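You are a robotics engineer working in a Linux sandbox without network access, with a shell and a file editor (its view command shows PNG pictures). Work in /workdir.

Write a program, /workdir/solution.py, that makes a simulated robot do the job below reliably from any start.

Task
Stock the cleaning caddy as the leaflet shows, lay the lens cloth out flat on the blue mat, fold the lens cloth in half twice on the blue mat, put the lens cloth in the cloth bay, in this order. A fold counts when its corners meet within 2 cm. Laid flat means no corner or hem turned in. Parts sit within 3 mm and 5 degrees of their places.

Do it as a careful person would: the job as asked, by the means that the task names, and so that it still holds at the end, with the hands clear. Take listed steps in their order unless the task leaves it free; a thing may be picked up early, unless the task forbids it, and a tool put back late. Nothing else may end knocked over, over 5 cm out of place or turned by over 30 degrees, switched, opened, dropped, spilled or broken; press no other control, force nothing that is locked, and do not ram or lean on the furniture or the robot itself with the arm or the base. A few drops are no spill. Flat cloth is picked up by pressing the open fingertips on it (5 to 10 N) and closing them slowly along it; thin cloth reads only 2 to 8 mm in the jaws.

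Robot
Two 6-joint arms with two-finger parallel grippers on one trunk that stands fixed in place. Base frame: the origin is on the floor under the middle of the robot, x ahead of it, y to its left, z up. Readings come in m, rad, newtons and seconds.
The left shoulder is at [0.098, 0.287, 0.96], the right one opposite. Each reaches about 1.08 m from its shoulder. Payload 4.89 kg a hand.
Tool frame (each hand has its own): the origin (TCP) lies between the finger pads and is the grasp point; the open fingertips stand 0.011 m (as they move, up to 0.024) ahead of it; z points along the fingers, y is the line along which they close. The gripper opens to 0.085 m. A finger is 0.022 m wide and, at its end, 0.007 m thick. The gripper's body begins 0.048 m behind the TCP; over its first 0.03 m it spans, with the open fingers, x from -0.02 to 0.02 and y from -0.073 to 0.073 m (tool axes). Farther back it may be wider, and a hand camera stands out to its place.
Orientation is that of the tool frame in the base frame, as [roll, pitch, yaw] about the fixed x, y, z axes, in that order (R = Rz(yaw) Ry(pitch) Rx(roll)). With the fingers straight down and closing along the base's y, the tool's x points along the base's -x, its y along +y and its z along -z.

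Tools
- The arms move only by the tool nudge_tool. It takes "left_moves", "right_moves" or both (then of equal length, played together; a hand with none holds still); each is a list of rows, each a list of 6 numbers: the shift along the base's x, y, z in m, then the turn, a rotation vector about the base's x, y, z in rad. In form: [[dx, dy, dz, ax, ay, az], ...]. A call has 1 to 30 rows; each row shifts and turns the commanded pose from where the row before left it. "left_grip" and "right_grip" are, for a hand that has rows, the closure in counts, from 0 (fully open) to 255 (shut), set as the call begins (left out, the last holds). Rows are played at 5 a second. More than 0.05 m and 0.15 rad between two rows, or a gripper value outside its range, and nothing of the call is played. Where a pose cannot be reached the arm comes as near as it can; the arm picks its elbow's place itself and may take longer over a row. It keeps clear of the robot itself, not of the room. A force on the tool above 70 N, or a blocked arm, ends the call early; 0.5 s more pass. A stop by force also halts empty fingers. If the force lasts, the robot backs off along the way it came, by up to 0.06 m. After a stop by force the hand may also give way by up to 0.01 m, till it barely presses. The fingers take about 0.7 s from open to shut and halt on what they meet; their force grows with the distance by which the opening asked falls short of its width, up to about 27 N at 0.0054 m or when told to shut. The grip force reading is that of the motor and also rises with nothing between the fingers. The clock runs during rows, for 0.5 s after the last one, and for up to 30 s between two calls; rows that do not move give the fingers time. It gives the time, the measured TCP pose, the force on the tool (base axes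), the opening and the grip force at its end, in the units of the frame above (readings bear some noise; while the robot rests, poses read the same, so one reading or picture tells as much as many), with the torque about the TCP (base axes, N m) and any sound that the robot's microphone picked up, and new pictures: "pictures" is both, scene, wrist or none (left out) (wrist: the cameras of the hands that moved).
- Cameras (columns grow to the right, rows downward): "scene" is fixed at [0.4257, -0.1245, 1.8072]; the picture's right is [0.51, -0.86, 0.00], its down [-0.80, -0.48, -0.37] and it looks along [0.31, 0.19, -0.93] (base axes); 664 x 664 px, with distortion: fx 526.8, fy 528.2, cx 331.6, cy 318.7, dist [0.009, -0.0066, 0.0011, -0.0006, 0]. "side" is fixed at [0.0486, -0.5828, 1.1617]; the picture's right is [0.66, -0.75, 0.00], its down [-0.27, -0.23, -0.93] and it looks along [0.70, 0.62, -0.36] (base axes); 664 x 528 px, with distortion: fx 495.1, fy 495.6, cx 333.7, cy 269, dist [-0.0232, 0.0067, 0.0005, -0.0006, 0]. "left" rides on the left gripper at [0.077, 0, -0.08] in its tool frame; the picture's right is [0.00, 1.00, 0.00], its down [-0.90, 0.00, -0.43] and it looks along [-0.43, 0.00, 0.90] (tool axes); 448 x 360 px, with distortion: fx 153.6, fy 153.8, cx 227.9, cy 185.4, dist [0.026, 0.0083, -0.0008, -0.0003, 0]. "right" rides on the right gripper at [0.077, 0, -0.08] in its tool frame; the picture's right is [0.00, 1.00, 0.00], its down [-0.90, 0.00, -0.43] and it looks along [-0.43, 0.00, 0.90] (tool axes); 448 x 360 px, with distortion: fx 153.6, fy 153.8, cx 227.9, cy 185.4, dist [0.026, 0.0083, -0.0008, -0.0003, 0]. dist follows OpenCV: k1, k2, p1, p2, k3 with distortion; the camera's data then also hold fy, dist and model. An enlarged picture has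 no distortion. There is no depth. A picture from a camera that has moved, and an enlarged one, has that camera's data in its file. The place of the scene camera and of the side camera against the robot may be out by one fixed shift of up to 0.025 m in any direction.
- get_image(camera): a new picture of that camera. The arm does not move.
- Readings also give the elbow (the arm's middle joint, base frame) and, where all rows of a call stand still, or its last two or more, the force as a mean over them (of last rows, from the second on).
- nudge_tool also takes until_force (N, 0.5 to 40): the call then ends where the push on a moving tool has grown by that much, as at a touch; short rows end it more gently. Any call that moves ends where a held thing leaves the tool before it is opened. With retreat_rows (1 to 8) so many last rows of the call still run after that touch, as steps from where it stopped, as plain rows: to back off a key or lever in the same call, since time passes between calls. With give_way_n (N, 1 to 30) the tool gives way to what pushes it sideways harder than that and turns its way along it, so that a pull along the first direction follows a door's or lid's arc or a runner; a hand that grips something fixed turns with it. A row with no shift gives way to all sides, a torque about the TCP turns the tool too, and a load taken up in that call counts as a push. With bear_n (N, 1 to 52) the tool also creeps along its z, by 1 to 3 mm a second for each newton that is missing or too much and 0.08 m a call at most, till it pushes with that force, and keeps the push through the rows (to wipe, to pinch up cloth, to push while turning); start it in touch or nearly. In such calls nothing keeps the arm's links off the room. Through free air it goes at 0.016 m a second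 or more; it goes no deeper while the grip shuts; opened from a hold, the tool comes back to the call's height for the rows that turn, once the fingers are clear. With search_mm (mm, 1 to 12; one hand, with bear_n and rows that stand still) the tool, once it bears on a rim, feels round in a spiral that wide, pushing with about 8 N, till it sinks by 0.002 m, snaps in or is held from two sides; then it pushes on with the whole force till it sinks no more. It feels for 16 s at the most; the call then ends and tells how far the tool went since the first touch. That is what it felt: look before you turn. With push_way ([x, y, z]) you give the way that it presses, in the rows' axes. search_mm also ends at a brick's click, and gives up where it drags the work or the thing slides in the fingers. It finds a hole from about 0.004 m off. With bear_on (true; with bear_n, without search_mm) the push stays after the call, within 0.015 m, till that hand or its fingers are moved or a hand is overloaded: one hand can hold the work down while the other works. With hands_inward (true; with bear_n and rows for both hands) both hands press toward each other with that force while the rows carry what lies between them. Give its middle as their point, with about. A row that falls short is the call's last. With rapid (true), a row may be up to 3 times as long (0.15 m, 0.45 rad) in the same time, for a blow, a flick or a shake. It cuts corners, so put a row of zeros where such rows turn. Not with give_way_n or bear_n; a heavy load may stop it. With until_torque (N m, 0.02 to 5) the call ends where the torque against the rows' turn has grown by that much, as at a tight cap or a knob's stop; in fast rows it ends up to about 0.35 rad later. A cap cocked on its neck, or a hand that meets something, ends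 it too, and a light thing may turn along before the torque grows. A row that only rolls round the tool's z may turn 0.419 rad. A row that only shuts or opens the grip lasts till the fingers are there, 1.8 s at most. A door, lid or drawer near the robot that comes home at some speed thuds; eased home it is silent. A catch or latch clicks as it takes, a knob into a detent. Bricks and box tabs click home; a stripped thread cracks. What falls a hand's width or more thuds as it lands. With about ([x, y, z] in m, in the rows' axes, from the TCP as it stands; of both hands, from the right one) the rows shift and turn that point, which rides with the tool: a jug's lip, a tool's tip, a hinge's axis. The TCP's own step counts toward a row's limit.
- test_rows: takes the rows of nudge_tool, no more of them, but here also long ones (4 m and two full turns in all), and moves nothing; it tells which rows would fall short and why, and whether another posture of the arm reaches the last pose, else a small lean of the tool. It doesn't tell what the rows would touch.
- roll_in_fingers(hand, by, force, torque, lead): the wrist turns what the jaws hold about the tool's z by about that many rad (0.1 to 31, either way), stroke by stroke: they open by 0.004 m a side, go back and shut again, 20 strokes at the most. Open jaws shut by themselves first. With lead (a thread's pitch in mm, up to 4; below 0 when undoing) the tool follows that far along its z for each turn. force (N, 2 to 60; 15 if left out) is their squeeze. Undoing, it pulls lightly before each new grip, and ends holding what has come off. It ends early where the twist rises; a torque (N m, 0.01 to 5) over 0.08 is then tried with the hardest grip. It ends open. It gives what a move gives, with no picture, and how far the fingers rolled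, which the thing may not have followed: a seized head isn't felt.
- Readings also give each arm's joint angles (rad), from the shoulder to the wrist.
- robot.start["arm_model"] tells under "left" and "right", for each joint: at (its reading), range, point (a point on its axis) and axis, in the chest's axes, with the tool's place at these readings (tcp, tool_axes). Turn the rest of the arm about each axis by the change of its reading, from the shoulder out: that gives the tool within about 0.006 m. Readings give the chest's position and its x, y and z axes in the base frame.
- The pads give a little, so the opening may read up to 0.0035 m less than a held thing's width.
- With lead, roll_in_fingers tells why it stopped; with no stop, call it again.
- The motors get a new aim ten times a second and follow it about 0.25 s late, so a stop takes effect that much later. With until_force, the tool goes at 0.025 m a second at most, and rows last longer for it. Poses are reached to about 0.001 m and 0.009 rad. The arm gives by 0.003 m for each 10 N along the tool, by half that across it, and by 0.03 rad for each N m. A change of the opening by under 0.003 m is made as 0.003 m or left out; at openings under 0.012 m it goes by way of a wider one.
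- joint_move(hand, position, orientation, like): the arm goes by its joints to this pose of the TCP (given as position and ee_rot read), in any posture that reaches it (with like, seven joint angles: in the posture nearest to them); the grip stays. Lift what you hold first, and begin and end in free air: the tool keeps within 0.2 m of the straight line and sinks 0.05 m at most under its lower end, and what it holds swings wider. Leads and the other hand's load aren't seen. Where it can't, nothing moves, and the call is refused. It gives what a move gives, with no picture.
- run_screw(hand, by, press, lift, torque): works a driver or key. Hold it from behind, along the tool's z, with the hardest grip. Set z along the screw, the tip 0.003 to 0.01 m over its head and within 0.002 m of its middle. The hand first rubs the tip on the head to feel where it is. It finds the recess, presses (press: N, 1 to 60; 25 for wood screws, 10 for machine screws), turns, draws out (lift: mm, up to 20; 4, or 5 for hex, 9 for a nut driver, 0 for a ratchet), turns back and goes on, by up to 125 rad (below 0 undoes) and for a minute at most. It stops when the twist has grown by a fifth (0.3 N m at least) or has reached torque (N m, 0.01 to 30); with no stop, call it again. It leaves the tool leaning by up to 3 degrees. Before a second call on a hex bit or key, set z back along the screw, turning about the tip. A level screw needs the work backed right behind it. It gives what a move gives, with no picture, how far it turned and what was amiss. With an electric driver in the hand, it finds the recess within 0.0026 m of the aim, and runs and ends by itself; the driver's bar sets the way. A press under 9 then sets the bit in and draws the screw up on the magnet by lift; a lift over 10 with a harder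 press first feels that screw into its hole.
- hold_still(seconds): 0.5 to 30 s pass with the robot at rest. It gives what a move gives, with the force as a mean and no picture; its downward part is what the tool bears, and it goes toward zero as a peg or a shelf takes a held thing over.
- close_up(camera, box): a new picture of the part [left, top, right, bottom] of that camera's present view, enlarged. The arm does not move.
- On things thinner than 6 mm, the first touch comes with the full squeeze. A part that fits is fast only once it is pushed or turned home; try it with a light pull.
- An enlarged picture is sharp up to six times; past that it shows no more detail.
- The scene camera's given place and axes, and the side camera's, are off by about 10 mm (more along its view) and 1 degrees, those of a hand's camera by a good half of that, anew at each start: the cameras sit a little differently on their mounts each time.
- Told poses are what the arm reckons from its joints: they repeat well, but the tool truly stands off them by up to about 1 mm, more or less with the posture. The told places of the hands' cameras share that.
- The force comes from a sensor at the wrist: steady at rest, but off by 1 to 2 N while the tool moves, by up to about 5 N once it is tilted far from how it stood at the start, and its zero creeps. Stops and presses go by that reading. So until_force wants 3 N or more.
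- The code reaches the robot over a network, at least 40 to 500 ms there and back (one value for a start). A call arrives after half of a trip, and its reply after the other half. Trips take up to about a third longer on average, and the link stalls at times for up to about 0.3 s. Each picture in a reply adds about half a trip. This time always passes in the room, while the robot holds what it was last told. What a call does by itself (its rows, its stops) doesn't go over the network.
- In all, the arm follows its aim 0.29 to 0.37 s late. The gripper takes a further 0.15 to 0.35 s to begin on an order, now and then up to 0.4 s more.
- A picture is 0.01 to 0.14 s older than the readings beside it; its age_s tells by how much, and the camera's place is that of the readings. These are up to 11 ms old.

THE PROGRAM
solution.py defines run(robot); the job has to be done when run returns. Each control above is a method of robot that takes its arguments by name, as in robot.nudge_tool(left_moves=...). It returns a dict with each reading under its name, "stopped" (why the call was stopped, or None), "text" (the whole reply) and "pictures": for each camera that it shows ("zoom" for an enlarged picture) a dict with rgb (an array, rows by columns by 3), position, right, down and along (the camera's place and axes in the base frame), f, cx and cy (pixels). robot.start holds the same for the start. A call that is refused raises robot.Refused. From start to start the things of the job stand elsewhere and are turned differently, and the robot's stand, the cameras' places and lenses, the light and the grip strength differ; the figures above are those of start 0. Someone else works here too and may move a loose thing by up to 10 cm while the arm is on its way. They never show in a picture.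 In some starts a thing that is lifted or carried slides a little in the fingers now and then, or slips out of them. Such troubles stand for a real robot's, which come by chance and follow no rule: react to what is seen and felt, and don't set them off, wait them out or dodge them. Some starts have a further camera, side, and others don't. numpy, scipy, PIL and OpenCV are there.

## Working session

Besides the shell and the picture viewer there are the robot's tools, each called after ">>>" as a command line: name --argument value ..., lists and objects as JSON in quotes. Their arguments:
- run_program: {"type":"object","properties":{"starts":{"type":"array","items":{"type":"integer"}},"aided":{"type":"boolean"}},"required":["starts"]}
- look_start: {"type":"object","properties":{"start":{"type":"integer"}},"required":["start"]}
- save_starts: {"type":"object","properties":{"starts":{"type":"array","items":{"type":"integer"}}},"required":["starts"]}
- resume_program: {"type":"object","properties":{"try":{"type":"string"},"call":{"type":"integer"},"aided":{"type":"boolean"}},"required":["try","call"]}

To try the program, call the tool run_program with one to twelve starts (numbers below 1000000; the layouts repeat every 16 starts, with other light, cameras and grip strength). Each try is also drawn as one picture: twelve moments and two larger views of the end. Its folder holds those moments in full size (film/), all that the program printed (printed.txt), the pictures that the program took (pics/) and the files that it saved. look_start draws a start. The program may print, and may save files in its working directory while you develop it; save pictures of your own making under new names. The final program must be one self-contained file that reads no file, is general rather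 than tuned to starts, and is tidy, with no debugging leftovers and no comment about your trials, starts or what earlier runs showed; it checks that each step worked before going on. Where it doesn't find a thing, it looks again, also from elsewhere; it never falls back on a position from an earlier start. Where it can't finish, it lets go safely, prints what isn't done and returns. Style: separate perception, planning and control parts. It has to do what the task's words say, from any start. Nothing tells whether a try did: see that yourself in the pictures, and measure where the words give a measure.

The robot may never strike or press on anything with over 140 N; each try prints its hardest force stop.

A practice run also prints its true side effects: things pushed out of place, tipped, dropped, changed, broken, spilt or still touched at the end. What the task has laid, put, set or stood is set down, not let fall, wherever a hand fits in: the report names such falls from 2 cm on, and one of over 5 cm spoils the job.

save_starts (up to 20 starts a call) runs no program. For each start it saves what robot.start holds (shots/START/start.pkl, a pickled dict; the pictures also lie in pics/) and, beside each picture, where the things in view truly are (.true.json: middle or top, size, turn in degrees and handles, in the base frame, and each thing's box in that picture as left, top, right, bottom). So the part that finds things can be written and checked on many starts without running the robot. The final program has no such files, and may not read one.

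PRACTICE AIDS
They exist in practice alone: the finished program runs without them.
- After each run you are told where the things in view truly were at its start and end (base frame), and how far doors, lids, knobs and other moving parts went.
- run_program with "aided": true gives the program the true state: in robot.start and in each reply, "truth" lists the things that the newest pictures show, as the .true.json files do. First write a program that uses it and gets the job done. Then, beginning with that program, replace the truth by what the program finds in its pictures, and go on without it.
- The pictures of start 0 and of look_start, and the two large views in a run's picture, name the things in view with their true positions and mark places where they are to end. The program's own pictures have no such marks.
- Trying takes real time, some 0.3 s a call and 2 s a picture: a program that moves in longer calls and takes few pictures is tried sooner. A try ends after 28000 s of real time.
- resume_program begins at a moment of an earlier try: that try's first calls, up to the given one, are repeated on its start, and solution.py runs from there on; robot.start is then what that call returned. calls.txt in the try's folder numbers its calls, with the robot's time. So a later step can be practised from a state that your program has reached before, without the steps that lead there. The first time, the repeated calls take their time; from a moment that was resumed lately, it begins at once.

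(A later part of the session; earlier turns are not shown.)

>>> run_program --starts '[212,213,214,215,216,217,218,219,220,221,222,223]' --aided false

```text
start 212: the program ran to its end; ended at 1160 s after 543 calls; force stops 0; side effects: none; picture: runs/053_start212/film.png
truly, at the start (base frame, m): cleaning caddy middle [0.833, -0.379, 0.756], turned -70.0 degrees; lens cleaner bottle middle [0.802, 0.173, 0.786], turned 117.0 degrees; rinse bottle middle [0.692, 0.273, 0.786], turned 37.0 degrees; air blower middle [0.818, 0.427, 0.801], turned -68.0 degrees; swab tube middle [0.656, 0.445, 0.782], turned -152.0 degrees; lens brush middle [0.659, 0.169, 0.787], turned 160.0 degrees; loupe middle [0.727, 0.434, 0.767], turned 180.0 degrees; lens tissue pack middle [0.77, 0.244, 0.776], turned 6.0 degrees; lens cloth middle [0.906, 0.259, 0.747], its own corners [[0.894, 0.351, 0.756], [0.889, 0.133, 0.741], [0.914, 0.297, 0.744], [0.916, 0.204, 0.757]], 35% lying open; blue mat top [0.818, -0.075, 0.742], turned -90.0 degrees; cloth bay top [0.771, -0.402, 0.745], turned -70.0 degrees
truly, at the end (base frame, m): cleaning caddy middle [0.774, -0.455, 0.755], turned -89.0 degrees; lens cleaner bottle middle [0.905, -0.385, 0.791], turned 33.0 degrees; rinse bottle middle [0.907, -0.451, 0.791], turned -54.0 degrees; air blower middle [0.906, -0.515, 0.807], turned -153.0 degrees; swab tube middle [0.843, -0.38, 0.788], turned 118.0 degrees; lens brush middle [0.845, -0.429, 0.793], turned 74.0 degrees; loupe middle [0.845, -0.48, 0.773], turned 120.0 degrees; lens tissue pack middle [0.84, -0.531, 0.782], turned 1.0 degrees; lens cloth middle [0.787, -0.065, 0.748], its own corners [[0.915, 0.042, 0.743], [0.935, -0.192, 0.743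], [0.649, -0.206, 0.743], [0.653, 0.06, 0.743]], 81% lying open; blue mat top [0.818, -0.075, 0.742], turned -90.0 degrees; cloth bay top [0.708, -0.456, 0.744], turned -89.0 degrees
The caddy is stocked.
Not done: lay the lens cloth flat, fold it twice and put it in the cloth bay (time is up).

start 213: the program ran to its end; ended at 733 s after 389 calls; force stops 0; side effects: none; picture: runs/053_start213/film.png
truly, at the start (base frame, m): cleaning caddy middle [0.792, -0.235, 0.757], turned 150.0 degrees; lens cleaner bottle middle [0.787, 0.214, 0.786], turned 135.0 degrees; rinse bottle middle [0.674, 0.153, 0.786], turned -128.0 degrees; air blower middle [0.704, 0.36, 0.801], turned 109.0 degrees; swab tube middle [0.721, 0.241, 0.782], turned -17.0 degrees; lens brush middle [0.623, 0.247, 0.787], turned -171.0 degrees; loupe middle [0.835, 0.475, 0.767], turned 164.0 degrees; lens tissue pack middle [0.782, 0.373, 0.776], turned 177.0 degrees; lens cloth middle [0.906, 0.259, 0.747], its own corners [[0.894, 0.351, 0.756], [0.889, 0.133, 0.741], [0.914, 0.297, 0.744], [0.916, 0.204, 0.757]], 35% lying open; blue mat top [0.818, -0.075, 0.742], turned -90.0 degrees; cloth bay top [0.825, -0.177, 0.747], turned 150.0 degrees
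truly, at the end (base frame, m): cleaning caddy middle [0.772, -0.283, 0.757], turned -91.0 degrees; lens cleaner bottle middle [0.906, -0.219, 0.794], turned 48.0 degrees; rinse bottle middle [0.905, -0.285, 0.793], turned 142.0 degrees; air blower middle [0.903, -0.35, 0.808], turned 16.0 degrees; swab tube middle [0.844, -0.212, 0.791], turned -111.0 degrees; lens brush middle [0.843, -0.26, 0.795], turned 105.0 degrees; loupe middle [0.842, -0.312, 0.775], turned 76.0 degrees; lens tissue pack middle [0.836, -0.363, 0.782], turned -1.0 degrees; lens cloth middle [0.723, -0.28, 0.754], its own corners [[0.798, -0.345, 0.753], [0.782, -0.333, 0.746], [0.783, -0.356, 0.746], [0.794, -0.35, 0.749]], 27% lying open; blue mat top [0.818, -0.075, 0.742], turned -90.0 degrees; cloth bay top [0.706, -0.282, 0.746], turned -91.0 degrees
The caddy is stocked.
The lens cloth lies flat.
The lens cloth is folded once.
The lens cloth is folded twice.
The lens cloth lies in the cloth bay; the job is done.

start 214: the program ran to its end; ended at 344 s after 188 calls; force stops 0; side effects: none; picture: runs/053_start214/film.png
truly, at the start (base frame, m): cleaning caddy middle [0.843, -0.274, 0.756], turned -172.0 degrees; lens cleaner bottle middle [0.772, 0.504, 0.786], turned 102.0 degrees; rinse bottle middle [0.64, 0.395, 0.786], turned 120.0 degrees; air blower middle [0.745, 0.399, 0.801], turned -9.0 degrees; swab tube middle [0.64, 0.33, 0.782], turned -84.0 degrees; lens brush middle [0.651, 0.464, 0.787], turned 94.0 degrees; loupe middle [0.705, 0.258, 0.767], turned -180.0 degrees; lens tissue pack middle [0.627, 0.246, 0.776], turned 33.0 degrees; lens cloth middle [0.907, 0.359, 0.747], its own corners [[0.894, 0.451, 0.756], [0.889, 0.233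, 0.741], [0.914, 0.397, 0.744], [0.916, 0.304, 0.757]], 35% lying open; blue mat top [0.818, 0.025, 0.742], turned -90.0 degrees; cloth bay top [0.834, -0.209, 0.746], turned -172.0 degrees
truly, at the end (base frame, m): cleaning caddy middle [0.708, 0.004, 0.757], turned 0.0 degrees; lens cleaner bottle middle [0.641, 0.137, 0.793], turned 103.0 degrees; rinse bottle middle [0.708, 0.138, 0.793], turned 105.0 degrees; air blower middle [0.772, 0.136, 0.809], turned -7.0 degrees; swab tube middle [0.64, 0.33, 0.782], turned -84.0 degrees; lens brush middle [0.651, 0.464, 0.787], turned 94.0 degrees; loupe middle [0.795, 0.443, 0.761], turned 28.0 degrees; lens tissue pack middle [0.627, 0.246, 0.776], turned 33.0 degrees; lens cloth middle [0.906, 0.359, 0.747], its own corners [[0.894, 0.452, 0.756], [0.889, 0.233, 0.741], [0.914, 0.397, 0.744], [0.916, 0.305, 0.757]], 35% lying open; blue mat top [0.818, 0.025, 0.742], turned -90.0 degrees; cloth bay top [0.708, -0.062, 0.746], turned 0.0 degrees
Not done: stock the caddy; lay the lens cloth flat, fold it twice and put it in the cloth bay (the loupe is not in its well).

start 215: the program ran to its end; ended at 762 s after 413 calls; force stops 0; side effects: none; picture: runs/053_start215/film.png
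truly, at the start (base frame, m): cleaning caddy middle [0.915, -0.357, 0.757], turned 169.0 degrees; lens cleaner bottle middle [0.714, 0.214, 0.786], turned 21.0 degrees; rinse bottle middle [0.835, 0.273, 0.786], turned -78.0 degrees; air blower middle [0.77, 0.35, 0.801], turned 89.0 degrees; swab tube middle [0.784, 0.2, 0.782], turned -33.0 degrees; lens brush middle [0.663, 0.001, 0.787], turned 158.0 degrees; loupe middle [0.761, 0.423, 0.767], turned 106.0 degrees; lens tissue pack middle [0.781, 0.121, 0.776], turned 124.0 degrees; lens cloth middle [0.956, 0.209, 0.747], its own corners [[0.944, 0.301, 0.756], [0.939, 0.083, 0.741], [0.964, 0.247, 0.744], [0.966, 0.154, 0.757]], 35% lying open; blue mat top [0.868, -0.125, 0.742], turned -90.0 degrees; cloth bay top [0.928, -0.292, 0.746], turned 169.0 degrees
truly, at the end (base frame, m): cleaning caddy middle [0.822, -0.326, 0.757], turned -91.0 degrees; lens cleaner bottle middle [0.956, -0.262, 0.794], turned -63.0 degrees; rinse bottle middle [0.956, -0.329, 0.793], turned -166.0 degrees; air blower middle [0.953, -0.393, 0.808], turned 4.0 degrees; swab tube middle [0.895, -0.255, 0.791], turned -120.0 degrees; lens brush middle [0.894, -0.304, 0.795], turned 74.0 degrees; loupe middle [0.892, -0.355, 0.775], turned 18.0 degrees; lens tissue pack middle [0.885, -0.405, 0.782], turned -1.0 degrees; lens cloth middle [0.766, -0.325, 0.754], its own corners [[0.85, -0.373, 0.754], [0.832, -0.375, 0.746], [0.831, -0.392, 0.748], [0.84, -0.392, 0.752]], 25% lying open; blue mat top [0.868, -0.125, 0.742], turned -90.0 degrees; cloth bay top [0.756, -0.325, 0.746], turned -91.0 degrees
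The caddy is stocked.
The lens cloth lies flat.
The lens cloth is folded once.
The lens cloth is folded twice.
The lens cloth lies in the cloth bay; the job is done.

start 216: the program ran to its end; ended at 698 s after 405 calls; force stops 0; side effects: none; picture: runs/053_start216/film.png
truly, at the start (base frame, m): cleaning caddy middle [0.825, -0.312, 0.757], turned 54.0 degrees; lens cleaner bottle middle [0.688, 0.447, 0.786], turned -2.0 degrees; rinse bottle middle [0.701, 0.133, 0.786], turned -79.0 degrees; air blower middle [0.873, 0.402, 0.801], turned 1.0 degrees; swab tube middle [0.78, 0.204, 0.782], turned -33.0 degrees; lens brush middle [0.675, 0.184, 0.787], turned 79.0 degrees; loupe middle [0.78, 0.476, 0.767], turned -174.0 degrees; lens tissue pack middle [0.653, 0.286, 0.776], turned 173.0 degrees; lens cloth middle [0.906, 0.259, 0.747], its own corners [[0.894, 0.351, 0.756], [0.889, 0.133, 0.741], [0.914, 0.297, 0.744], [0.916, 0.204, 0.757]], 35% lying open; blue mat top [0.818, -0.075, 0.742], turned -90.0 degrees; cloth bay top [0.878, -0.351, 0.745], turned 54.0 degrees
truly, at the end (base frame, m): cleaning caddy middle [0.775, -0.276, 0.757], turned -90.0 degrees; lens cleaner bottle middle [0.908, -0.211, 0.794], turned -89.0 degrees; rinse bottle middle [0.908, -0.277, 0.793], turned -167.0 degrees; air blower middle [0.904, -0.342, 0.808], turned -93.0 degrees; swab tube middle [0.847, -0.205, 0.791], turned -119.0 degrees; lens brush middle [0.846, -0.254, 0.795], turned -11.0 degrees; loupe middle [0.845, -0.305, 0.775], turned 98.0 degrees; lens tissue pack middle [0.839, -0.355, 0.782], turned 0.0 degrees; lens cloth middle [0.714, -0.276, 0.752], its own corners [[0.788, -0.338, 0.75], [0.778, -0.345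, 0.747], [0.783, -0.351, 0.752], [0.786, -0.347, 0.753]], 27% lying open; blue mat top [0.818, -0.075, 0.742], turned -90.0 degrees; cloth bay top [0.709, -0.276, 0.746], turned -90.0 degrees
The caddy is stocked.
The lens cloth lies flat.
The lens cloth is folded once.
The lens cloth is folded twice.
The lens cloth lies in the cloth bay; the job is done.

start 217: the program ran to its end; ended at 1158 s after 511 calls; force stops 0; side effects: none; picture: runs/053_start217/film.png
truly, at the start (base frame, m): cleaning caddy middle [0.832, -0.338, 0.756], turned 79.0 degrees; lens cleaner bottle middle [0.714, 0.154, 0.786], turned -172.0 degrees; rinse bottle middle [0.656, 0.18, 0.786], turned 99.0 degrees; air blower middle [0.704, 0.375, 0.801], turned 114.0 degrees; swab tube middle [0.796, 0.314, 0.782], turned -21.0 degrees; lens brush middle [0.729, 0.278, 0.787], turned -1.0 degrees; loupe middle [0.65, 0.258, 0.767], turned -124.0 degrees; lens tissue pack middle [0.787, 0.182, 0.776], turned -29.0 degrees; lens cloth middle [0.958, 0.311, 0.747], its own corners [[0.923, 0.397, 0.756], [0.971, 0.184, 0.743], [0.956, 0.35, 0.744], [0.98, 0.26, 0.757]], 35% lying open; blue mat top [0.818, -0.075, 0.742], turned -90.0 degrees; cloth bay top [0.897, -0.35, 0.745], turned 79.0 degrees
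truly, at the end (base frame, m): cleaning caddy middle [0.776, -0.453, 0.755], turned -89.0 degrees; lens cleaner bottle middle [0.907, -0.382, 0.791], turned 95.0 degrees; rinse bottle middle [0.909, -0.449, 0.791], turned 8.0 degrees; air blower middle [0.908, -0.513, 0.807], turned 22.0 degrees; swab tube middle [0.845, -0.378, 0.788], turned -148.0 degrees; lens brush middle [0.847, -0.427, 0.793], turned -90.0 degrees; loupe middle [0.848, -0.479, 0.773], turned 122.0 degrees; lens tissue pack middle [0.843, -0.53, 0.782], turned -178.0 degrees; lens cloth middle [0.759, 0.003, 0.748], its own corners [[0.841, -0.071, 0.746], [0.832, -0.062, 0.743], [0.832, -0.055, 0.751], [0.832, -0.067, 0.755]], 27% lying open; blue mat top [0.818, -0.075, 0.742], turned -90.0 degrees; cloth bay top [0.71, -0.455, 0.744], turned -89.0 degrees
The caddy is stocked.
The lens cloth lies flat.
The lens cloth is folded once.
The lens cloth is folded twice.
Not done: lay the lens cloth flat, fold it twice and put it in the cloth bay (time is up).

start 218: the program ran to its end; ended at 718 s after 380 calls; force stops 0; side effects: none; picture: runs/053_start218/film.png
truly, at the start (base frame, m): cleaning caddy middle [0.829, -0.33, 0.756], turned -132.0 degrees; lens cleaner bottle middle [0.659, 0.292, 0.786], turned 146.0 degrees; rinse bottle middle [0.747, 0.395, 0.786], turned -138.0 degrees; air blower middle [0.805, 0.504, 0.801], turned 58.0 degrees; swab tube middle [0.629, 0.368, 0.782], turned -30.0 degrees; lens brush middle [0.763, 0.211, 0.787], turned 160.0 degrees; loupe middle [0.741, 0.322, 0.767], turned 39.0 degrees; lens tissue pack middle [0.661, 0.442, 0.776], turned -64.0 degrees; lens cloth middle [0.887, 0.283, 0.747], its own corners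 [[0.872, 0.374, 0.756], [0.872, 0.155, 0.747], [0.894, 0.321, 0.744], [0.897, 0.229, 0.756]], 35% lying open; blue mat top [0.818, -0.025, 0.742], turned -90.0 degrees; cloth bay top [0.78, -0.285, 0.746], turned -132.0 degrees
truly, at the end (base frame, m): cleaning caddy middle [0.768, -0.291, 0.756], turned -93.0 degrees; lens cleaner bottle middle [0.904, -0.231, 0.793], turned 65.0 degrees; rinse bottle middle [0.901, -0.297, 0.793], turned 126.0 degrees; air blower middle [0.896, -0.363, 0.807], turned -34.0 degrees; swab tube middle [0.842, -0.222, 0.79], turned -115.0 degrees; lens brush middle [0.841, -0.27, 0.794], turned 69.0 degrees; loupe middle [0.839, -0.322, 0.774], turned -56.0 degrees; lens tissue pack middle [0.829, -0.373, 0.782], turned 177.0 degrees; lens cloth middle [0.704, -0.289, 0.753], its own corners [[0.773, -0.359, 0.757], [0.764, -0.353, 0.745], [0.764, -0.371, 0.745], [0.771, -0.364, 0.755]], 26% lying open; blue mat top [0.818, -0.025, 0.742], turned -90.0 degrees; cloth bay top [0.702, -0.288, 0.745], turned -93.0 degrees
The caddy is stocked.
The lens cloth lies flat.
The lens cloth is folded once.
The lens cloth is folded twice.
The lens cloth lies in the cloth bay; the job is done.

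start 219: the program ran to its end; ended at 799 s after 408 calls; force stops 0; side effects: none; picture: runs/053_start219/film.png
truly, at the start (base frame, m): cleaning caddy middle [0.821, -0.416, 0.756], turned -20.0 degrees; lens cleaner bottle middle [0.805, 0.165, 0.786], turned 84.0 degrees; rinse bottle middle [0.823, 0.291, 0.786], turned -26.0 degrees; air blower middle [0.854, 0.445, 0.801], turned -102.0 degrees; swab tube middle [0.762, 0.232, 0.782], turned 131.0 degrees; lens brush middle [0.698, 0.152, 0.787], turned -72.0 degrees; loupe middle [0.755, 0.44, 0.767], turned -32.0 degrees; lens tissue pack middle [0.749, 0.308, 0.776], turned -3.0 degrees; lens cloth middle [0.956, 0.259, 0.747], its own corners [[0.944, 0.351, 0.756], [0.939, 0.133, 0.741], [0.964, 0.297, 0.744], [0.966, 0.204, 0.757]], 35% lying open; blue mat top [0.868, -0.075, 0.742], turned -90.0 degrees; cloth bay top [0.798, -0.478, 0.745], turned -20.0 degrees
truly, at the end (base frame, m): cleaning caddy middle [0.82, -0.28, 0.757], turned -92.0 degrees; lens cleaner bottle middle [0.956, -0.219, 0.794], turned -1.0 degrees; rinse bottle middle [0.954, -0.285, 0.793], turned -121.0 degrees; air blower middle [0.949, -0.35, 0.808], turned 161.0 degrees; swab tube middle [0.894, -0.211, 0.791], turned 39.0 degrees; lens brush middle [0.893, -0.259, 0.795], turned -169.0 degrees; loupe middle [0.89, -0.311, 0.775], turned -126.0 degrees; lens tissue pack middle [0.883, -0.362, 0.782], turned 178.0 degrees; lens cloth middle [0.76, -0.282, 0.753], its own corners [[0.828, -0.355, 0.755], [0.829, -0.342, 0.746], [0.824, -0.353, 0.75], [0.826, -0.356, 0.753]], 25% lying open; blue mat top [0.868, -0.075, 0.742], turned -90.0 degrees; cloth bay top [0.754, -0.278, 0.746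], turned -92.0 degrees
The caddy is stocked.
The lens cloth lies flat.
The lens cloth is folded once.
The lens cloth is folded twice.
The lens cloth lies in the cloth bay; the job is done.

start 220: the program ran to its end; ended at 656 s after 403 calls; force stops 0; side effects: none; picture: runs/053_start220/film.png
truly, at the start (base frame, m): cleaning caddy middle [0.827, -0.33, 0.756], turned 19.0 degrees; lens cleaner bottle middle [0.735, 0.273, 0.786], turned 102.0 degrees; rinse bottle middle [0.644, 0.27, 0.786], turned -166.0 degrees; air blower middle [0.669, 0.445, 0.801], turned 72.0 degrees; swab tube middle [0.622, 0.335, 0.782], turned 141.0 degrees; lens brush middle [0.695, 0.374, 0.787], turned -179.0 degrees; loupe middle [0.676, 0.564, 0.767], turned 49.0 degrees; lens tissue pack middle [0.753, 0.347, 0.776], turned 173.0 degrees; lens cloth middle [0.907, 0.359, 0.747], its own corners [[0.894, 0.451, 0.756], [0.889, 0.233, 0.741], [0.914, 0.397, 0.744], [0.916, 0.304, 0.757]], 35% lying open; blue mat top [0.818, 0.025, 0.742], turned -90.0 degrees; cloth bay top [0.849, -0.392, 0.745], turned 19.0 degrees
truly, at the end (base frame, m): cleaning caddy middle [0.769, -0.282, 0.755], turned -92.0 degrees; lens cleaner bottle middle [0.904, -0.219, 0.791], turned 7.0 degrees; rinse bottle middle [0.903, -0.285, 0.791], turned 107.0 degrees; air blower middle [0.899, -0.35, 0.807], turned -22.0 degrees; swab tube middle [0.842, -0.211, 0.788], turned 49.0 degrees; lens brush middle [0.841, -0.26, 0.793], turned 128.0 degrees; loupe middle [0.839, -0.311, 0.773], turned -45.0 degrees; lens tissue pack middle [0.831, -0.363, 0.782], turned -2.0 degrees; lens cloth middle [0.716, -0.278, 0.755], its own corners [[0.789, -0.344,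 0.745], [0.748, -0.34, 0.749], [0.77, -0.341, 0.745], [0.783, -0.344, 0.746]], 25% lying open; blue mat top [0.818, 0.025, 0.742], turned -90.0 degrees; cloth bay top [0.703, -0.28, 0.744], turned -92.0 degrees
The caddy is stocked.
The lens cloth lies flat.
The lens cloth is folded once.
The lens cloth is folded twice.
The lens cloth lies in the cloth bay; the job is done.

start 221: the program ran to its end; ended at 646 s after 363 calls; force stops 0; side effects: none; picture: runs/053_start221/film.png
truly, at the start (base frame, m): cleaning caddy middle [0.843, -0.288, 0.757], turned -151.0 degrees; lens cleaner bottle middle [0.678, 0.263, 0.786], turned -14.0 degrees; rinse bottle middle [0.657, 0.201, 0.786], turned 150.0 degrees; air blower middle [0.857, 0.455, 0.801], turned 11.0 degrees; swab tube middle [0.782, 0.26, 0.782], turned -53.0 degrees; lens brush middle [0.817, 0.16, 0.787], turned -98.0 degrees; loupe middle [0.723, 0.409, 0.767], turned -57.0 degrees; lens tissue pack middle [0.736, 0.174, 0.776], turned 180.0 degrees; lens cloth middle [0.887, 0.239, 0.747], its own corners [[0.874, 0.336, 0.756], [0.871, 0.108, 0.743], [0.895, 0.278, 0.744], [0.896, 0.183, 0.757]], 34% lying open; blue mat top [0.818, -0.075, 0.742], turned -90.0 degrees; cloth bay top [0.811, -0.23, 0.746], turned -151.0 degrees
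truly, at the end (base frame, m): cleaning caddy middle [0.773, -0.279, 0.757], turned -91.0 degrees; lens cleaner bottle middle [0.907, -0.215, 0.794], turned -105.0 degrees; rinse bottle middle [0.907, -0.281, 0.793], turned 96.0 degrees; air blower middle [0.904, -0.345, 0.808], turned -77.0 degrees; swab tube middle [0.845, -0.207, 0.791], turned -137.0 degrees; lens brush middle [0.846, -0.256, 0.795], turned -178.0 degrees; loupe middle [0.844, -0.308, 0.775], turned -150.0 degrees; lens tissue pack middle [0.836, -0.359, 0.782], turned 179.0 degrees; lens cloth middle [0.726, -0.275, 0.756], its own corners [[0.8, -0.343, 0.751], [0.786, -0.323, 0.746], [0.795, -0.335, 0.746], [0.799, -0.34, 0.747]], 25% lying open; blue mat top [0.818, -0.075, 0.742], turned -90.0 degrees; cloth bay top [0.707, -0.278, 0.746], turned -91.0 degrees
The caddy is stocked.
The lens cloth lies flat.
The lens cloth is folded once.
The lens cloth is folded twice.
The lens cloth lies in the cloth bay; the job is done.

start 222: the program ran to its end; ended at 777 s after 428 calls; force stops 0; side effects: none; picture: runs/053_start222/film.png
truly, at the start (base frame, m): cleaning caddy middle [0.79, -0.414, 0.755], turned 96.0 degrees; lens cleaner bottle middle [0.714, 0.153, 0.786], turned -45.0 degrees; rinse bottle middle [0.643, 0.147, 0.786], turned -80.0 degrees; air blower middle [0.799, 0.206, 0.801], turned -88.0 degrees; swab tube middle [0.646, 0.393, 0.782], turned -19.0 degrees; lens brush middle [0.775, 0.454, 0.787], turned 88.0 degrees; loupe middle [0.757, 0.372, 0.767], turned 134.0 degrees; lens tissue pack middle [0.684, 0.22, 0.776], turned -158.0 degrees; lens cloth middle [0.906, 0.259, 0.747], its own corners [[0.894, 0.351, 0.756], [0.889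, 0.133, 0.741], [0.914, 0.297, 0.744], [0.916, 0.204, 0.757]], 35% lying open; blue mat top [0.818, -0.075, 0.742], turned -90.0 degrees; cloth bay top [0.855, -0.406, 0.744], turned 96.0 degrees
truly, at the end (base frame, m): cleaning caddy middle [0.771, -0.296, 0.757], turned -91.0 degrees; lens cleaner bottle middle [0.906, -0.233, 0.794], turned -133.0 degrees; rinse bottle middle [0.905, -0.299, 0.793], turned -171.0 degrees; air blower middle [0.902, -0.363, 0.808], turned -177.0 degrees; swab tube middle [0.844, -0.225, 0.791], turned -109.0 degrees; lens brush middle [0.844, -0.274, 0.795], turned -53.0 degrees; loupe middle [0.843, -0.326, 0.775], turned 37.0 degrees; lens tissue pack middle [0.835, -0.377, 0.782], turned 179.0 degrees; lens cloth middle [0.714, -0.294, 0.753], its own corners [[0.784, -0.36, 0.759], [0.778, -0.349, 0.746], [0.761, -0.336, 0.749], [0.789, -0.361, 0.754]], 26% lying open; blue mat top [0.818, -0.075, 0.742], turned -90.0 degrees; cloth bay top [0.705, -0.295, 0.746], turned -91.0 degrees
The caddy is stocked.
The lens cloth lies flat.
The lens cloth is folded once.
The lens cloth is folded twice.
The lens cloth lies in the cloth bay; the job is done.

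start 223: the program ran to its end; ended at 723 s after 393 calls; force stops 0; side effects: none; picture: runs/053_start223/film.png
truly, at the start (base frame, m): cleaning caddy middle [0.797, -0.316, 0.757], turned 174.0 degrees; lens cleaner bottle middle [0.732, 0.125, 0.786], turned -106.0 degrees; rinse bottle middle [0.705, 0.235, 0.786], turned -34.0 degrees; air blower middle [0.844, 0.424, 0.801], turned 172.0 degrees; swab tube middle [0.763, 0.375, 0.782], turned -76.0 degrees; lens brush middle [0.784, 0.122, 0.787], turned -87.0 degrees; loupe middle [0.789, 0.305, 0.767], turned -111.0 degrees; lens tissue pack middle [0.857, 0.113, 0.776], turned 90.0 degrees; lens cloth middle [0.956, 0.209, 0.747], its own corners [[0.944, 0.301, 0.756], [0.939, 0.083, 0.741], [0.964, 0.247, 0.744], [0.966, 0.154, 0.757]], 35% lying open; blue mat top [0.868, -0.125, 0.742], turned -90.0 degrees; cloth bay top [0.804, -0.25, 0.747], turned 174.0 degrees
truly, at the end (base frame, m): cleaning caddy middle [0.821, -0.327, 0.757], turned -91.0 degrees; lens cleaner bottle middle [0.955, -0.264, 0.794], turned 159.0 degrees; rinse bottle middle [0.955, -0.33, 0.793], turned -127.0 degrees; air blower middle [0.951, -0.394, 0.808], turned 82.0 degrees; swab tube middle [0.894, -0.256, 0.791], turned -169.0 degrees; lens brush middle [0.894, -0.305, 0.795], turned -176.0 degrees; loupe middle [0.891, -0.356, 0.775], turned 154.0 degrees; lens tissue pack middle [0.885, -0.408, 0.782], turned -1.0 degrees; lens cloth middle [0.758, -0.322, 0.753], its own corners [[0.824, -0.387, 0.761], [0.829, -0.379, 0.746], [0.827, -0.395, 0.745], [0.836, -0.383, 0.755]], 26% lying open; blue mat top [0.868, -0.125, 0.742], turned -90.0 degrees; cloth bay top [0.755, -0.325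, 0.746], turned -91.0 degrees
The caddy is stocked.
The lens cloth lies flat.
The lens cloth is folded once.
The lens cloth is folded twice.
The lens cloth lies in the cloth bay; the job is done.
```

```bash
cd /workdir; for s in 212 214 217; do echo "=== $s"; cut -c1-170 runs/053_start$s/log.txt | grep -v "^    corner\|    (" ; done
```

```text
=== 212
[15 16] > stock_caddy
[18 21] caddy 0.97 [ 0.8323 -0.3795 -1.2251] mat [ 0.8182 -0.0749 -0.004   0.741 ]
[19 21]  > look_for_parts
[22 26]  > move_caddy
[36 62] caddy 0.98 [ 0.709  -0.0939 -0.0043] mat [ 0.8182 -0.0749 -0.004   0.741 ]
[36 62]  > stock_part air blower
[51 87]  > stock_part rinse bottle
[66 108]  > stock_part lens cleaner bottle
[81 129]  > stock_part loupe
[98 157]  > stock_part lens brush
[113 179]  > stock_part swab tube
[128 204]  > stock_part lens tissue pack
   held True 0.81 [-0.001 -0.     0.004]
   held True 0.62 [-0.    -0.     0.003]
[143 226] > handle_cloth
[147 232] caddy 0.97 [ 0.709  -0.0938 -0.0047] mat [ 0.8182 -0.0749 -0.004   0.741 ]
[147 232]  > move_caddy
   clearance -0.016
   clearance -0.016
   clearance 0.006
   clearance -0.016
   clearance -0.016
   clearance 0.006
[161 275] caddy 0.90 [ 0.7727 -0.454  -1.5506] mat [ 0.8182 -0.0749 -0.004   0.741 ]
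[164 277] t1 x spread 0.310 open {} chords [0.243 0.179 0.073 0.247] size [0.224 0.246] flat False 
[164 277]  > open_by_flap
[172 290]   > take_corner
   PINCH True [0.0024]
[185 318] t2 x spread 0.404 open {} chords [0.27  0.195 0.108 0.219] size [0.217 0.28 ] flat False 
[189 327]   > take_corner
   PINCH True [0.0016]
[207 369]   > lay_by_corners
   follow failed [0.0024, 0.0]
[209 381]  > trail_out
[218 402] t3 x spread 0.393 open {} chords [0.187 0.052 0.363 0.301] size [0.166 0.396] flat False 
[218 402]  > open_by_diagonal
   PINCH True [0.0027]
[224 415]   > trail_out
[229 429] t4 x spread 0.326 open {} chords [0.149 0.133 0.319 0.144] size [0.134 0.339] flat False 
   PINCH True [0.0027]
[237 449]   > trail_out
[243 466] t5 x spread 0.285 open {} chords [0.149 0.256 0.301 0.117] size [0.116 0.378] flat False 
   PINCH True [0.0036]
[258 501] t6 x spread 0.383 open {} chords [0.231 0.216 0.295 0.039] size [0.216 0.27 ] flat False 
   PINCH True [0.002]
[264 518]   > lay_by_corners
   [266 523] stopped: stopped in row 4 (right hand): the held thing left the tool; the commanded pose is now the measured 
[266 523]  > trail_out
[275 544] t7 x spread 0.350 open {} chords [0.135 0.285 0.316 0.114] size [0.129 0.397] flat False 
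[275 544]  > open_by_diagonal
   PINCH True [0.0024]
[281 559]   > trail_out
[286 572] t8 x spread 0.364 open {} chords [0.141 0.253 0.209 0.203] size [0.143 0.362] flat False 
   PINCH True [0.0032]
[301 608] t9 x spread 0.350 open {} chords [0.271 0.153 0.069 0.311] size [0.177 0.332] flat False 
   PINCH True [0.0024]
[307 626]   > lay_by_corners
[317 649] t10 x spread 0.521 open {} chords [0.271 0.255 0.302 0.134] size [0.267 0.305] flat False 
[317 649]  > open_by_diagonal
   PINCH True [0.0024]
[323 667]   > trail_out
[328 680] t11 x spread 0.376 open {} chords [0.157 0.251 0.231 0.189] size [0.147 0.374] flat False 
   PINCH True [0.0032]
[343 711] t12 x spread 0.403 open {} chords [0.277 0.157 0.086 0.339] size [0.187 0.362] flat False 
   PINCH False [0.0352]
[355 734] t13 x spread 0.404 open {} chords [0.268 0.21  0.048 0.338] size [0.186 0.364] flat False 
   PINCH True [0.002]
[361 751]   > lay_by_corners
[371 772] t14 x spread 0.583 open {} chords [0.25  0.269 0.28  0.164] size [0.269 0.281] flat False 
[371 772]  > open_by_diagonal
   PINCH True [0.002]
[377 788]   > trail_out
[382 801] t15 x spread 0.347 open {} chords [0.158 0.136 0.28  0.269] size [0.159 0.377] flat False 
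   PINCH True [0.0036]
[397 832] t16 x spread 0.388 open {} chords [0.245 0.163 0.094 0.326] size [0.175 0.35 ] flat False 
   PINCH True [0.0024]
[403 850]   > lay_by_corners
[413 873] t17 r1 spread 0.774 open {} chords [0.253 0.279 0.284 0.216] size [0.28  0.294] flat False 
[413 873]  > lay_again
   [419 888] stopped: stopped in row 1 (right hand): the held thing left the tool; the commanded pose is now the measured 
   PINCH False [0.0348, 0.0352]
[426 900] t18 r1 spread 0.768 open {} chords [0.249 0.261 0.286 0.214] size [0.273 0.296] flat False 
[426 900]  > lay_again
   PINCH True [0.0024, 0.0016]
[433 915]   > lay_by_corners
[443 938] t19 r1 spread 0.768 open {} chords [0.254 0.255 0.287 0.252] size [0.272 0.296] flat False 
[443 938]  > lay_again
   PINCH True [0.0032, 0.0016]
[451 959]   > lay_by_corners
[461 981] t20 r1 spread 0.790 open {} chords [0.282 0.281 0.244 0.247] size [0.287 0.296] flat False 
[461 981]  > lay_again
   PINCH True [0.002, 0.0016]
[468 997]   > lay_by_corners
[478 1020] t21 r1 spread 0.801 open {} chords [0.283 0.249 0.255 0.275] size [0.276 0.294] flat False 
[478 1020]  > smooth
[493 1047] t22 r1 spread 0.838 open {} chords [0.283 0.25  0.259 0.275] size [0.278 0.314] flat False 
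[493 1047]  > smooth
[508 1073] t23 r1 spread 0.850 open {} chords [0.284 0.247 0.259 0.28 ] size [0.291 0.298] flat False 
[508 1073]  > lay_again
   PINCH True [0.0036, 0.002]
[516 1094]   > lay_by_corners
[526 1116] t24 r1 spread 0.759 open {} chords [0.278 0.241 0.24  0.251] size [0.277 0.279] flat False 
[526 1116]  > lay_again
   PINCH True [0.0024, 0.0027]
[533 1134]   > lay_by_corners
EXC time is up
[538 1150] > give_up
END [1160.1, 543]
MAT [ 0.8182 -0.0749 -0.004   0.741 ] -0.22049999999999992 rss 260.464
=== 214
[15 18] > stock_caddy
[18 23] caddy 0.99 [ 0.8431 -0.2747 -2.9993] mat [ 0.8182  0.0243 -0.0001  0.7418]
[19 23]  > look_for_parts
[22 29]  > move_caddy
[37 73] caddy 0.99 [0.7079 0.0037 0.003 ] mat [ 0.8182  0.0243 -0.0001  0.7418]
[37 73]  > stock_part air blower
[52 99]  > stock_part rinse bottle
[69 126]  > stock_part lens cleaner bottle
   held True 0.65 [-0.001  0.     0.018]
   held True 0.74 [-0.001  0.     0.018]
[84 153]  > stock_part loupe
   [90 164] stopped: stopped in row 6 (left hand): the held thing left the tool; the commanded pose is now the measured o
   held False 0.00 [0. 0. 0.]
[90 164]    > put_down_here
   not put
[96 172] caddy 0.97 [0.7078 0.0037 0.0024] mat [ 0.8182  0.0243 -0.0001  0.7418]
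[96 172]   > look_for_parts
[104 194]   > set_down
[106 201]    > put_down_here
[113 212] caddy 0.97 [0.7078 0.0036 0.0025] mat [ 0.8182  0.0243 -0.0001  0.7418]
[113 212]   > look_for_parts
[121 232]   > set_down
[123 236]    > put_down_here
[130 247] caddy 0.97 [0.7078 0.0036 0.0025] mat [ 0.8182  0.0243 -0.0001  0.7418]
[130 247]   > look_for_parts
   [139 268] stopped: stopped in row 8 (left hand): the held thing left the tool; the commanded pose is now the measured o
   held False 0.00 [0. 0. 0.]
[139 268]    > put_down_here
   not put
[145 276] caddy 0.97 [0.7078 0.0036 0.0024] mat [ 0.8182  0.0243 -0.0001  0.7418]
[145 276]   > look_for_parts
   not taken
[153 289] caddy 0.97 [0.7078 0.0036 0.0025] mat [ 0.8182  0.0243 -0.0001  0.7418]
[153 289]   > look_for_parts
   not taken
[161 301] caddy 0.97 [0.7078 0.0036 0.0024] mat [ 0.8182  0.0243 -0.0001  0.7418]
[161 301]   > look_for_parts
   not taken
[169 314] caddy 0.97 [0.7078 0.0036 0.0024] mat [ 0.8182  0.0243 -0.0001  0.7418]
[169 314]   > look_for_parts
   not taken
[177 326] caddy 0.97 [0.7078 0.0036 0.0024] mat [ 0.8182  0.0243 -0.0001  0.7418]
[177 326]   > look_for_parts
   not taken
[185 338] caddy 0.97 [0.7078 0.0036 0.0025] mat [ 0.8182  0.0243 -0.0001  0.7418]
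[185 338]   > look_for_parts
EXC the loupe is not in its well
[187 341] > give_up
END [343.8, 188]
MAT [ 0.8182  0.0243 -0.0001  0.7418] -0.22049999999999992 rss 263.856
=== 217
[15 19] > stock_caddy
[18 25] caddy 0.98 [ 0.8323 -0.3382  1.3756] mat [ 0.8182 -0.0754  0.0007  0.7419]
[19 25]  > look_for_parts
[22 32]  > move_caddy
[36 69] caddy 0.99 [ 0.7089 -0.0959 -0.0002] mat [ 0.8182 -0.0754  0.0007  0.7419]
[36 69]  > stock_part air blower
[51 99]  > stock_part rinse bottle
[66 123]  > stock_part lens cleaner bottle
[79 145]  > stock_part loupe
   not taken
[89 162] caddy 0.99 [ 0.7088 -0.0958 -0.    ] mat [ 0.8182 -0.0754  0.0007  0.7419]
[89 162]   > look_for_parts
[108 196]  > stock_part lens brush
[123 223]  > stock_part swab tube
   [129 236] stopped: stopped in row 9 (left hand): the held thing left the tool; the commanded pose is now the measured o
   held False 0.00 [0. 0. 0.]
[129 236]    > put_down_here
   not put
[135 244] caddy 0.99 [ 0.7087 -0.0957 -0.    ] mat [ 0.8182 -0.0754  0.0007  0.7419]
[135 244]   > look_for_parts
[153 280]  > stock_part lens tissue pack
[168 306] > handle_cloth
[172 312] caddy 0.98 [ 0.7088 -0.0958 -0.0001] mat [ 0.8182 -0.0754  0.0007  0.7419]
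[172 312]  > move_caddy
   clearance -0.016
   clearance -0.016
   clearance 0.006
   clearance -0.016
   clearance -0.016
   clearance 0.006
[186 357] caddy 0.92 [ 0.7762 -0.4531 -1.5443] mat [ 0.8182 -0.0754  0.0007  0.7419]
[189 360] t1 x spread 0.314 open {} chords [0.045 0.231 0.249 0.22 ] size [0.225 0.248] flat False 
[189 360]  > open_by_flap
[197 375]   > take_corner
   PINCH True [0.0024]
[230 471] t2 x spread 0.258 open {} chords [0.173 0.21  0.163 0.081] size [0.183 0.228] flat False 
[233 474] t3 x spread 0.257 open {} chords [0.173 0.21  0.163 0.081] size [0.183 0.228] flat False 
[234 477]  > trail_out
[244 503] t4 x spread 0.242 open {} chords [0.118 0.217 0.081 0.229] size [0.123 0.274] flat False 
[244 503]  > open_by_diagonal
   PINCH True [0.0036]
[250 518]   > trail_out
[255 533] t5 x spread 0.346 open {} chords [0.072 0.26  0.249 0.161] size [0.173 0.282] flat False 
   PINCH True [0.0029]
[263 555]   > trail_out
[269 572] t6 x spread 0.241 open {} chords [0.107 0.301 0.121 0.18 ] size [0.107 0.332] flat False 
   PINCH True [0.0036]
[277 595]   > trail_out
[283 612] t7 x spread 0.304 open {} chords [0.187 0.24  0.092 0.27 ] size [0.138 0.354] flat False 
   PINCH True [0.0079]
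[291 636]   > trail_out
[297 654] t8 x spread 0.365 open {} chords [0.168 0.304 0.358 0.053] size [0.148 0.401] flat False 
   PINCH True [0.0024]
[312 688] t9 x spread 0.445 open {} chords [0.278 0.162 0.112 0.381] size [0.196 0.389] flat False 
   PINCH True [0.0024]
[318 710]   > lay_by_corners
[328 733] t10 r1 spread 0.852 open {} chords [0.271 0.286 0.264 0.296] size [0.291 0.302] flat False 
[328 733]  > smooth
[343 764] t11 r1 spread 0.922 open {} chords [0.281 0.291 0.272 0.296] size [0.297 0.307] flat False 
[343 764]  > smooth
   [353 787] stopped: stopped in row 4 (right hand): the held thing left the tool; the commanded pose is now the measured 
[358 795] t12 r1 spread 0.930 open {} chords [0.28  0.294 0.277 0.292] size [0.297 0.314] flat False 
[358 795]  > lay_again
   PINCH True [0.0029, 0.0019]
[365 816]   > lay_by_corners
[375 840] t13 r1 spread 0.807 open {} chords [0.274 0.297 0.239 0.293] size [0.276 0.299] flat False 
[375 840]  > smooth
[390 873] t14 r1 spread 0.842 open {} chords [0.28  0.297 0.249 0.295] size [0.283 0.307] flat False 
[390 873]  > smooth
[405 904] t15 r1 spread 0.888 open {} chords [0.297 0.295 0.254 0.3  ] size [0.299 0.303] flat False 
[405 904]  > lay_again
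   PINCH True [0.0031, 0.0017]
[412 925]   > lay_by_corners
[422 953] t16 r1 spread 0.914 open {} chords [0.296 0.285 0.284 0.302] size [0.297 0.309] flat True 
[422 953]  > smooth
[437 984] t17 r1 spread 0.928 open {} chords [0.295 0.286 0.285 0.301] size [0.295 0.314] flat True 
[437 984]  > smooth
[452 1014] t18 r1 spread 0.936 open {} chords [0.295 0.293 0.282 0.299] size [0.296 0.315] flat True 
[452 1014]  > fold_once
   PINCH True [0.0024, 0.0024]
   hem off [-0.009  0.009  0.   ] width 0.293
[473 1063] t19 f1 spread 0.460 open {} chords [0.284 0.131 0.301 0.137] size [0.146 0.313] flat False 
   overhang [0.0284 0.0129]
[473 1063]  > flatten
   tip z -1.4 lean 0.00
[483 1089]  > fold_again
   overhang [0.0284 0.0129]
   PINCH True [0.0041, 0.0024]
[494 1115] t20 f1 spread 0.440 open {} chords [0.288 0.139 0.259 0.146] size [0.148 0.299] flat False 
[502 1134] t21 f2 spread 0.238 open {} chords [0.152 0.147 0.136 0.146] size [0.15  0.154] flat False 
[502 1134]  > flatten
EXC time is up
[509 1150] > give_up
END [1158.1, 511]
MAT [ 0.8182 -0.0754  0.0007  0.7419] -0.22049999999999992 rss 271.188
```

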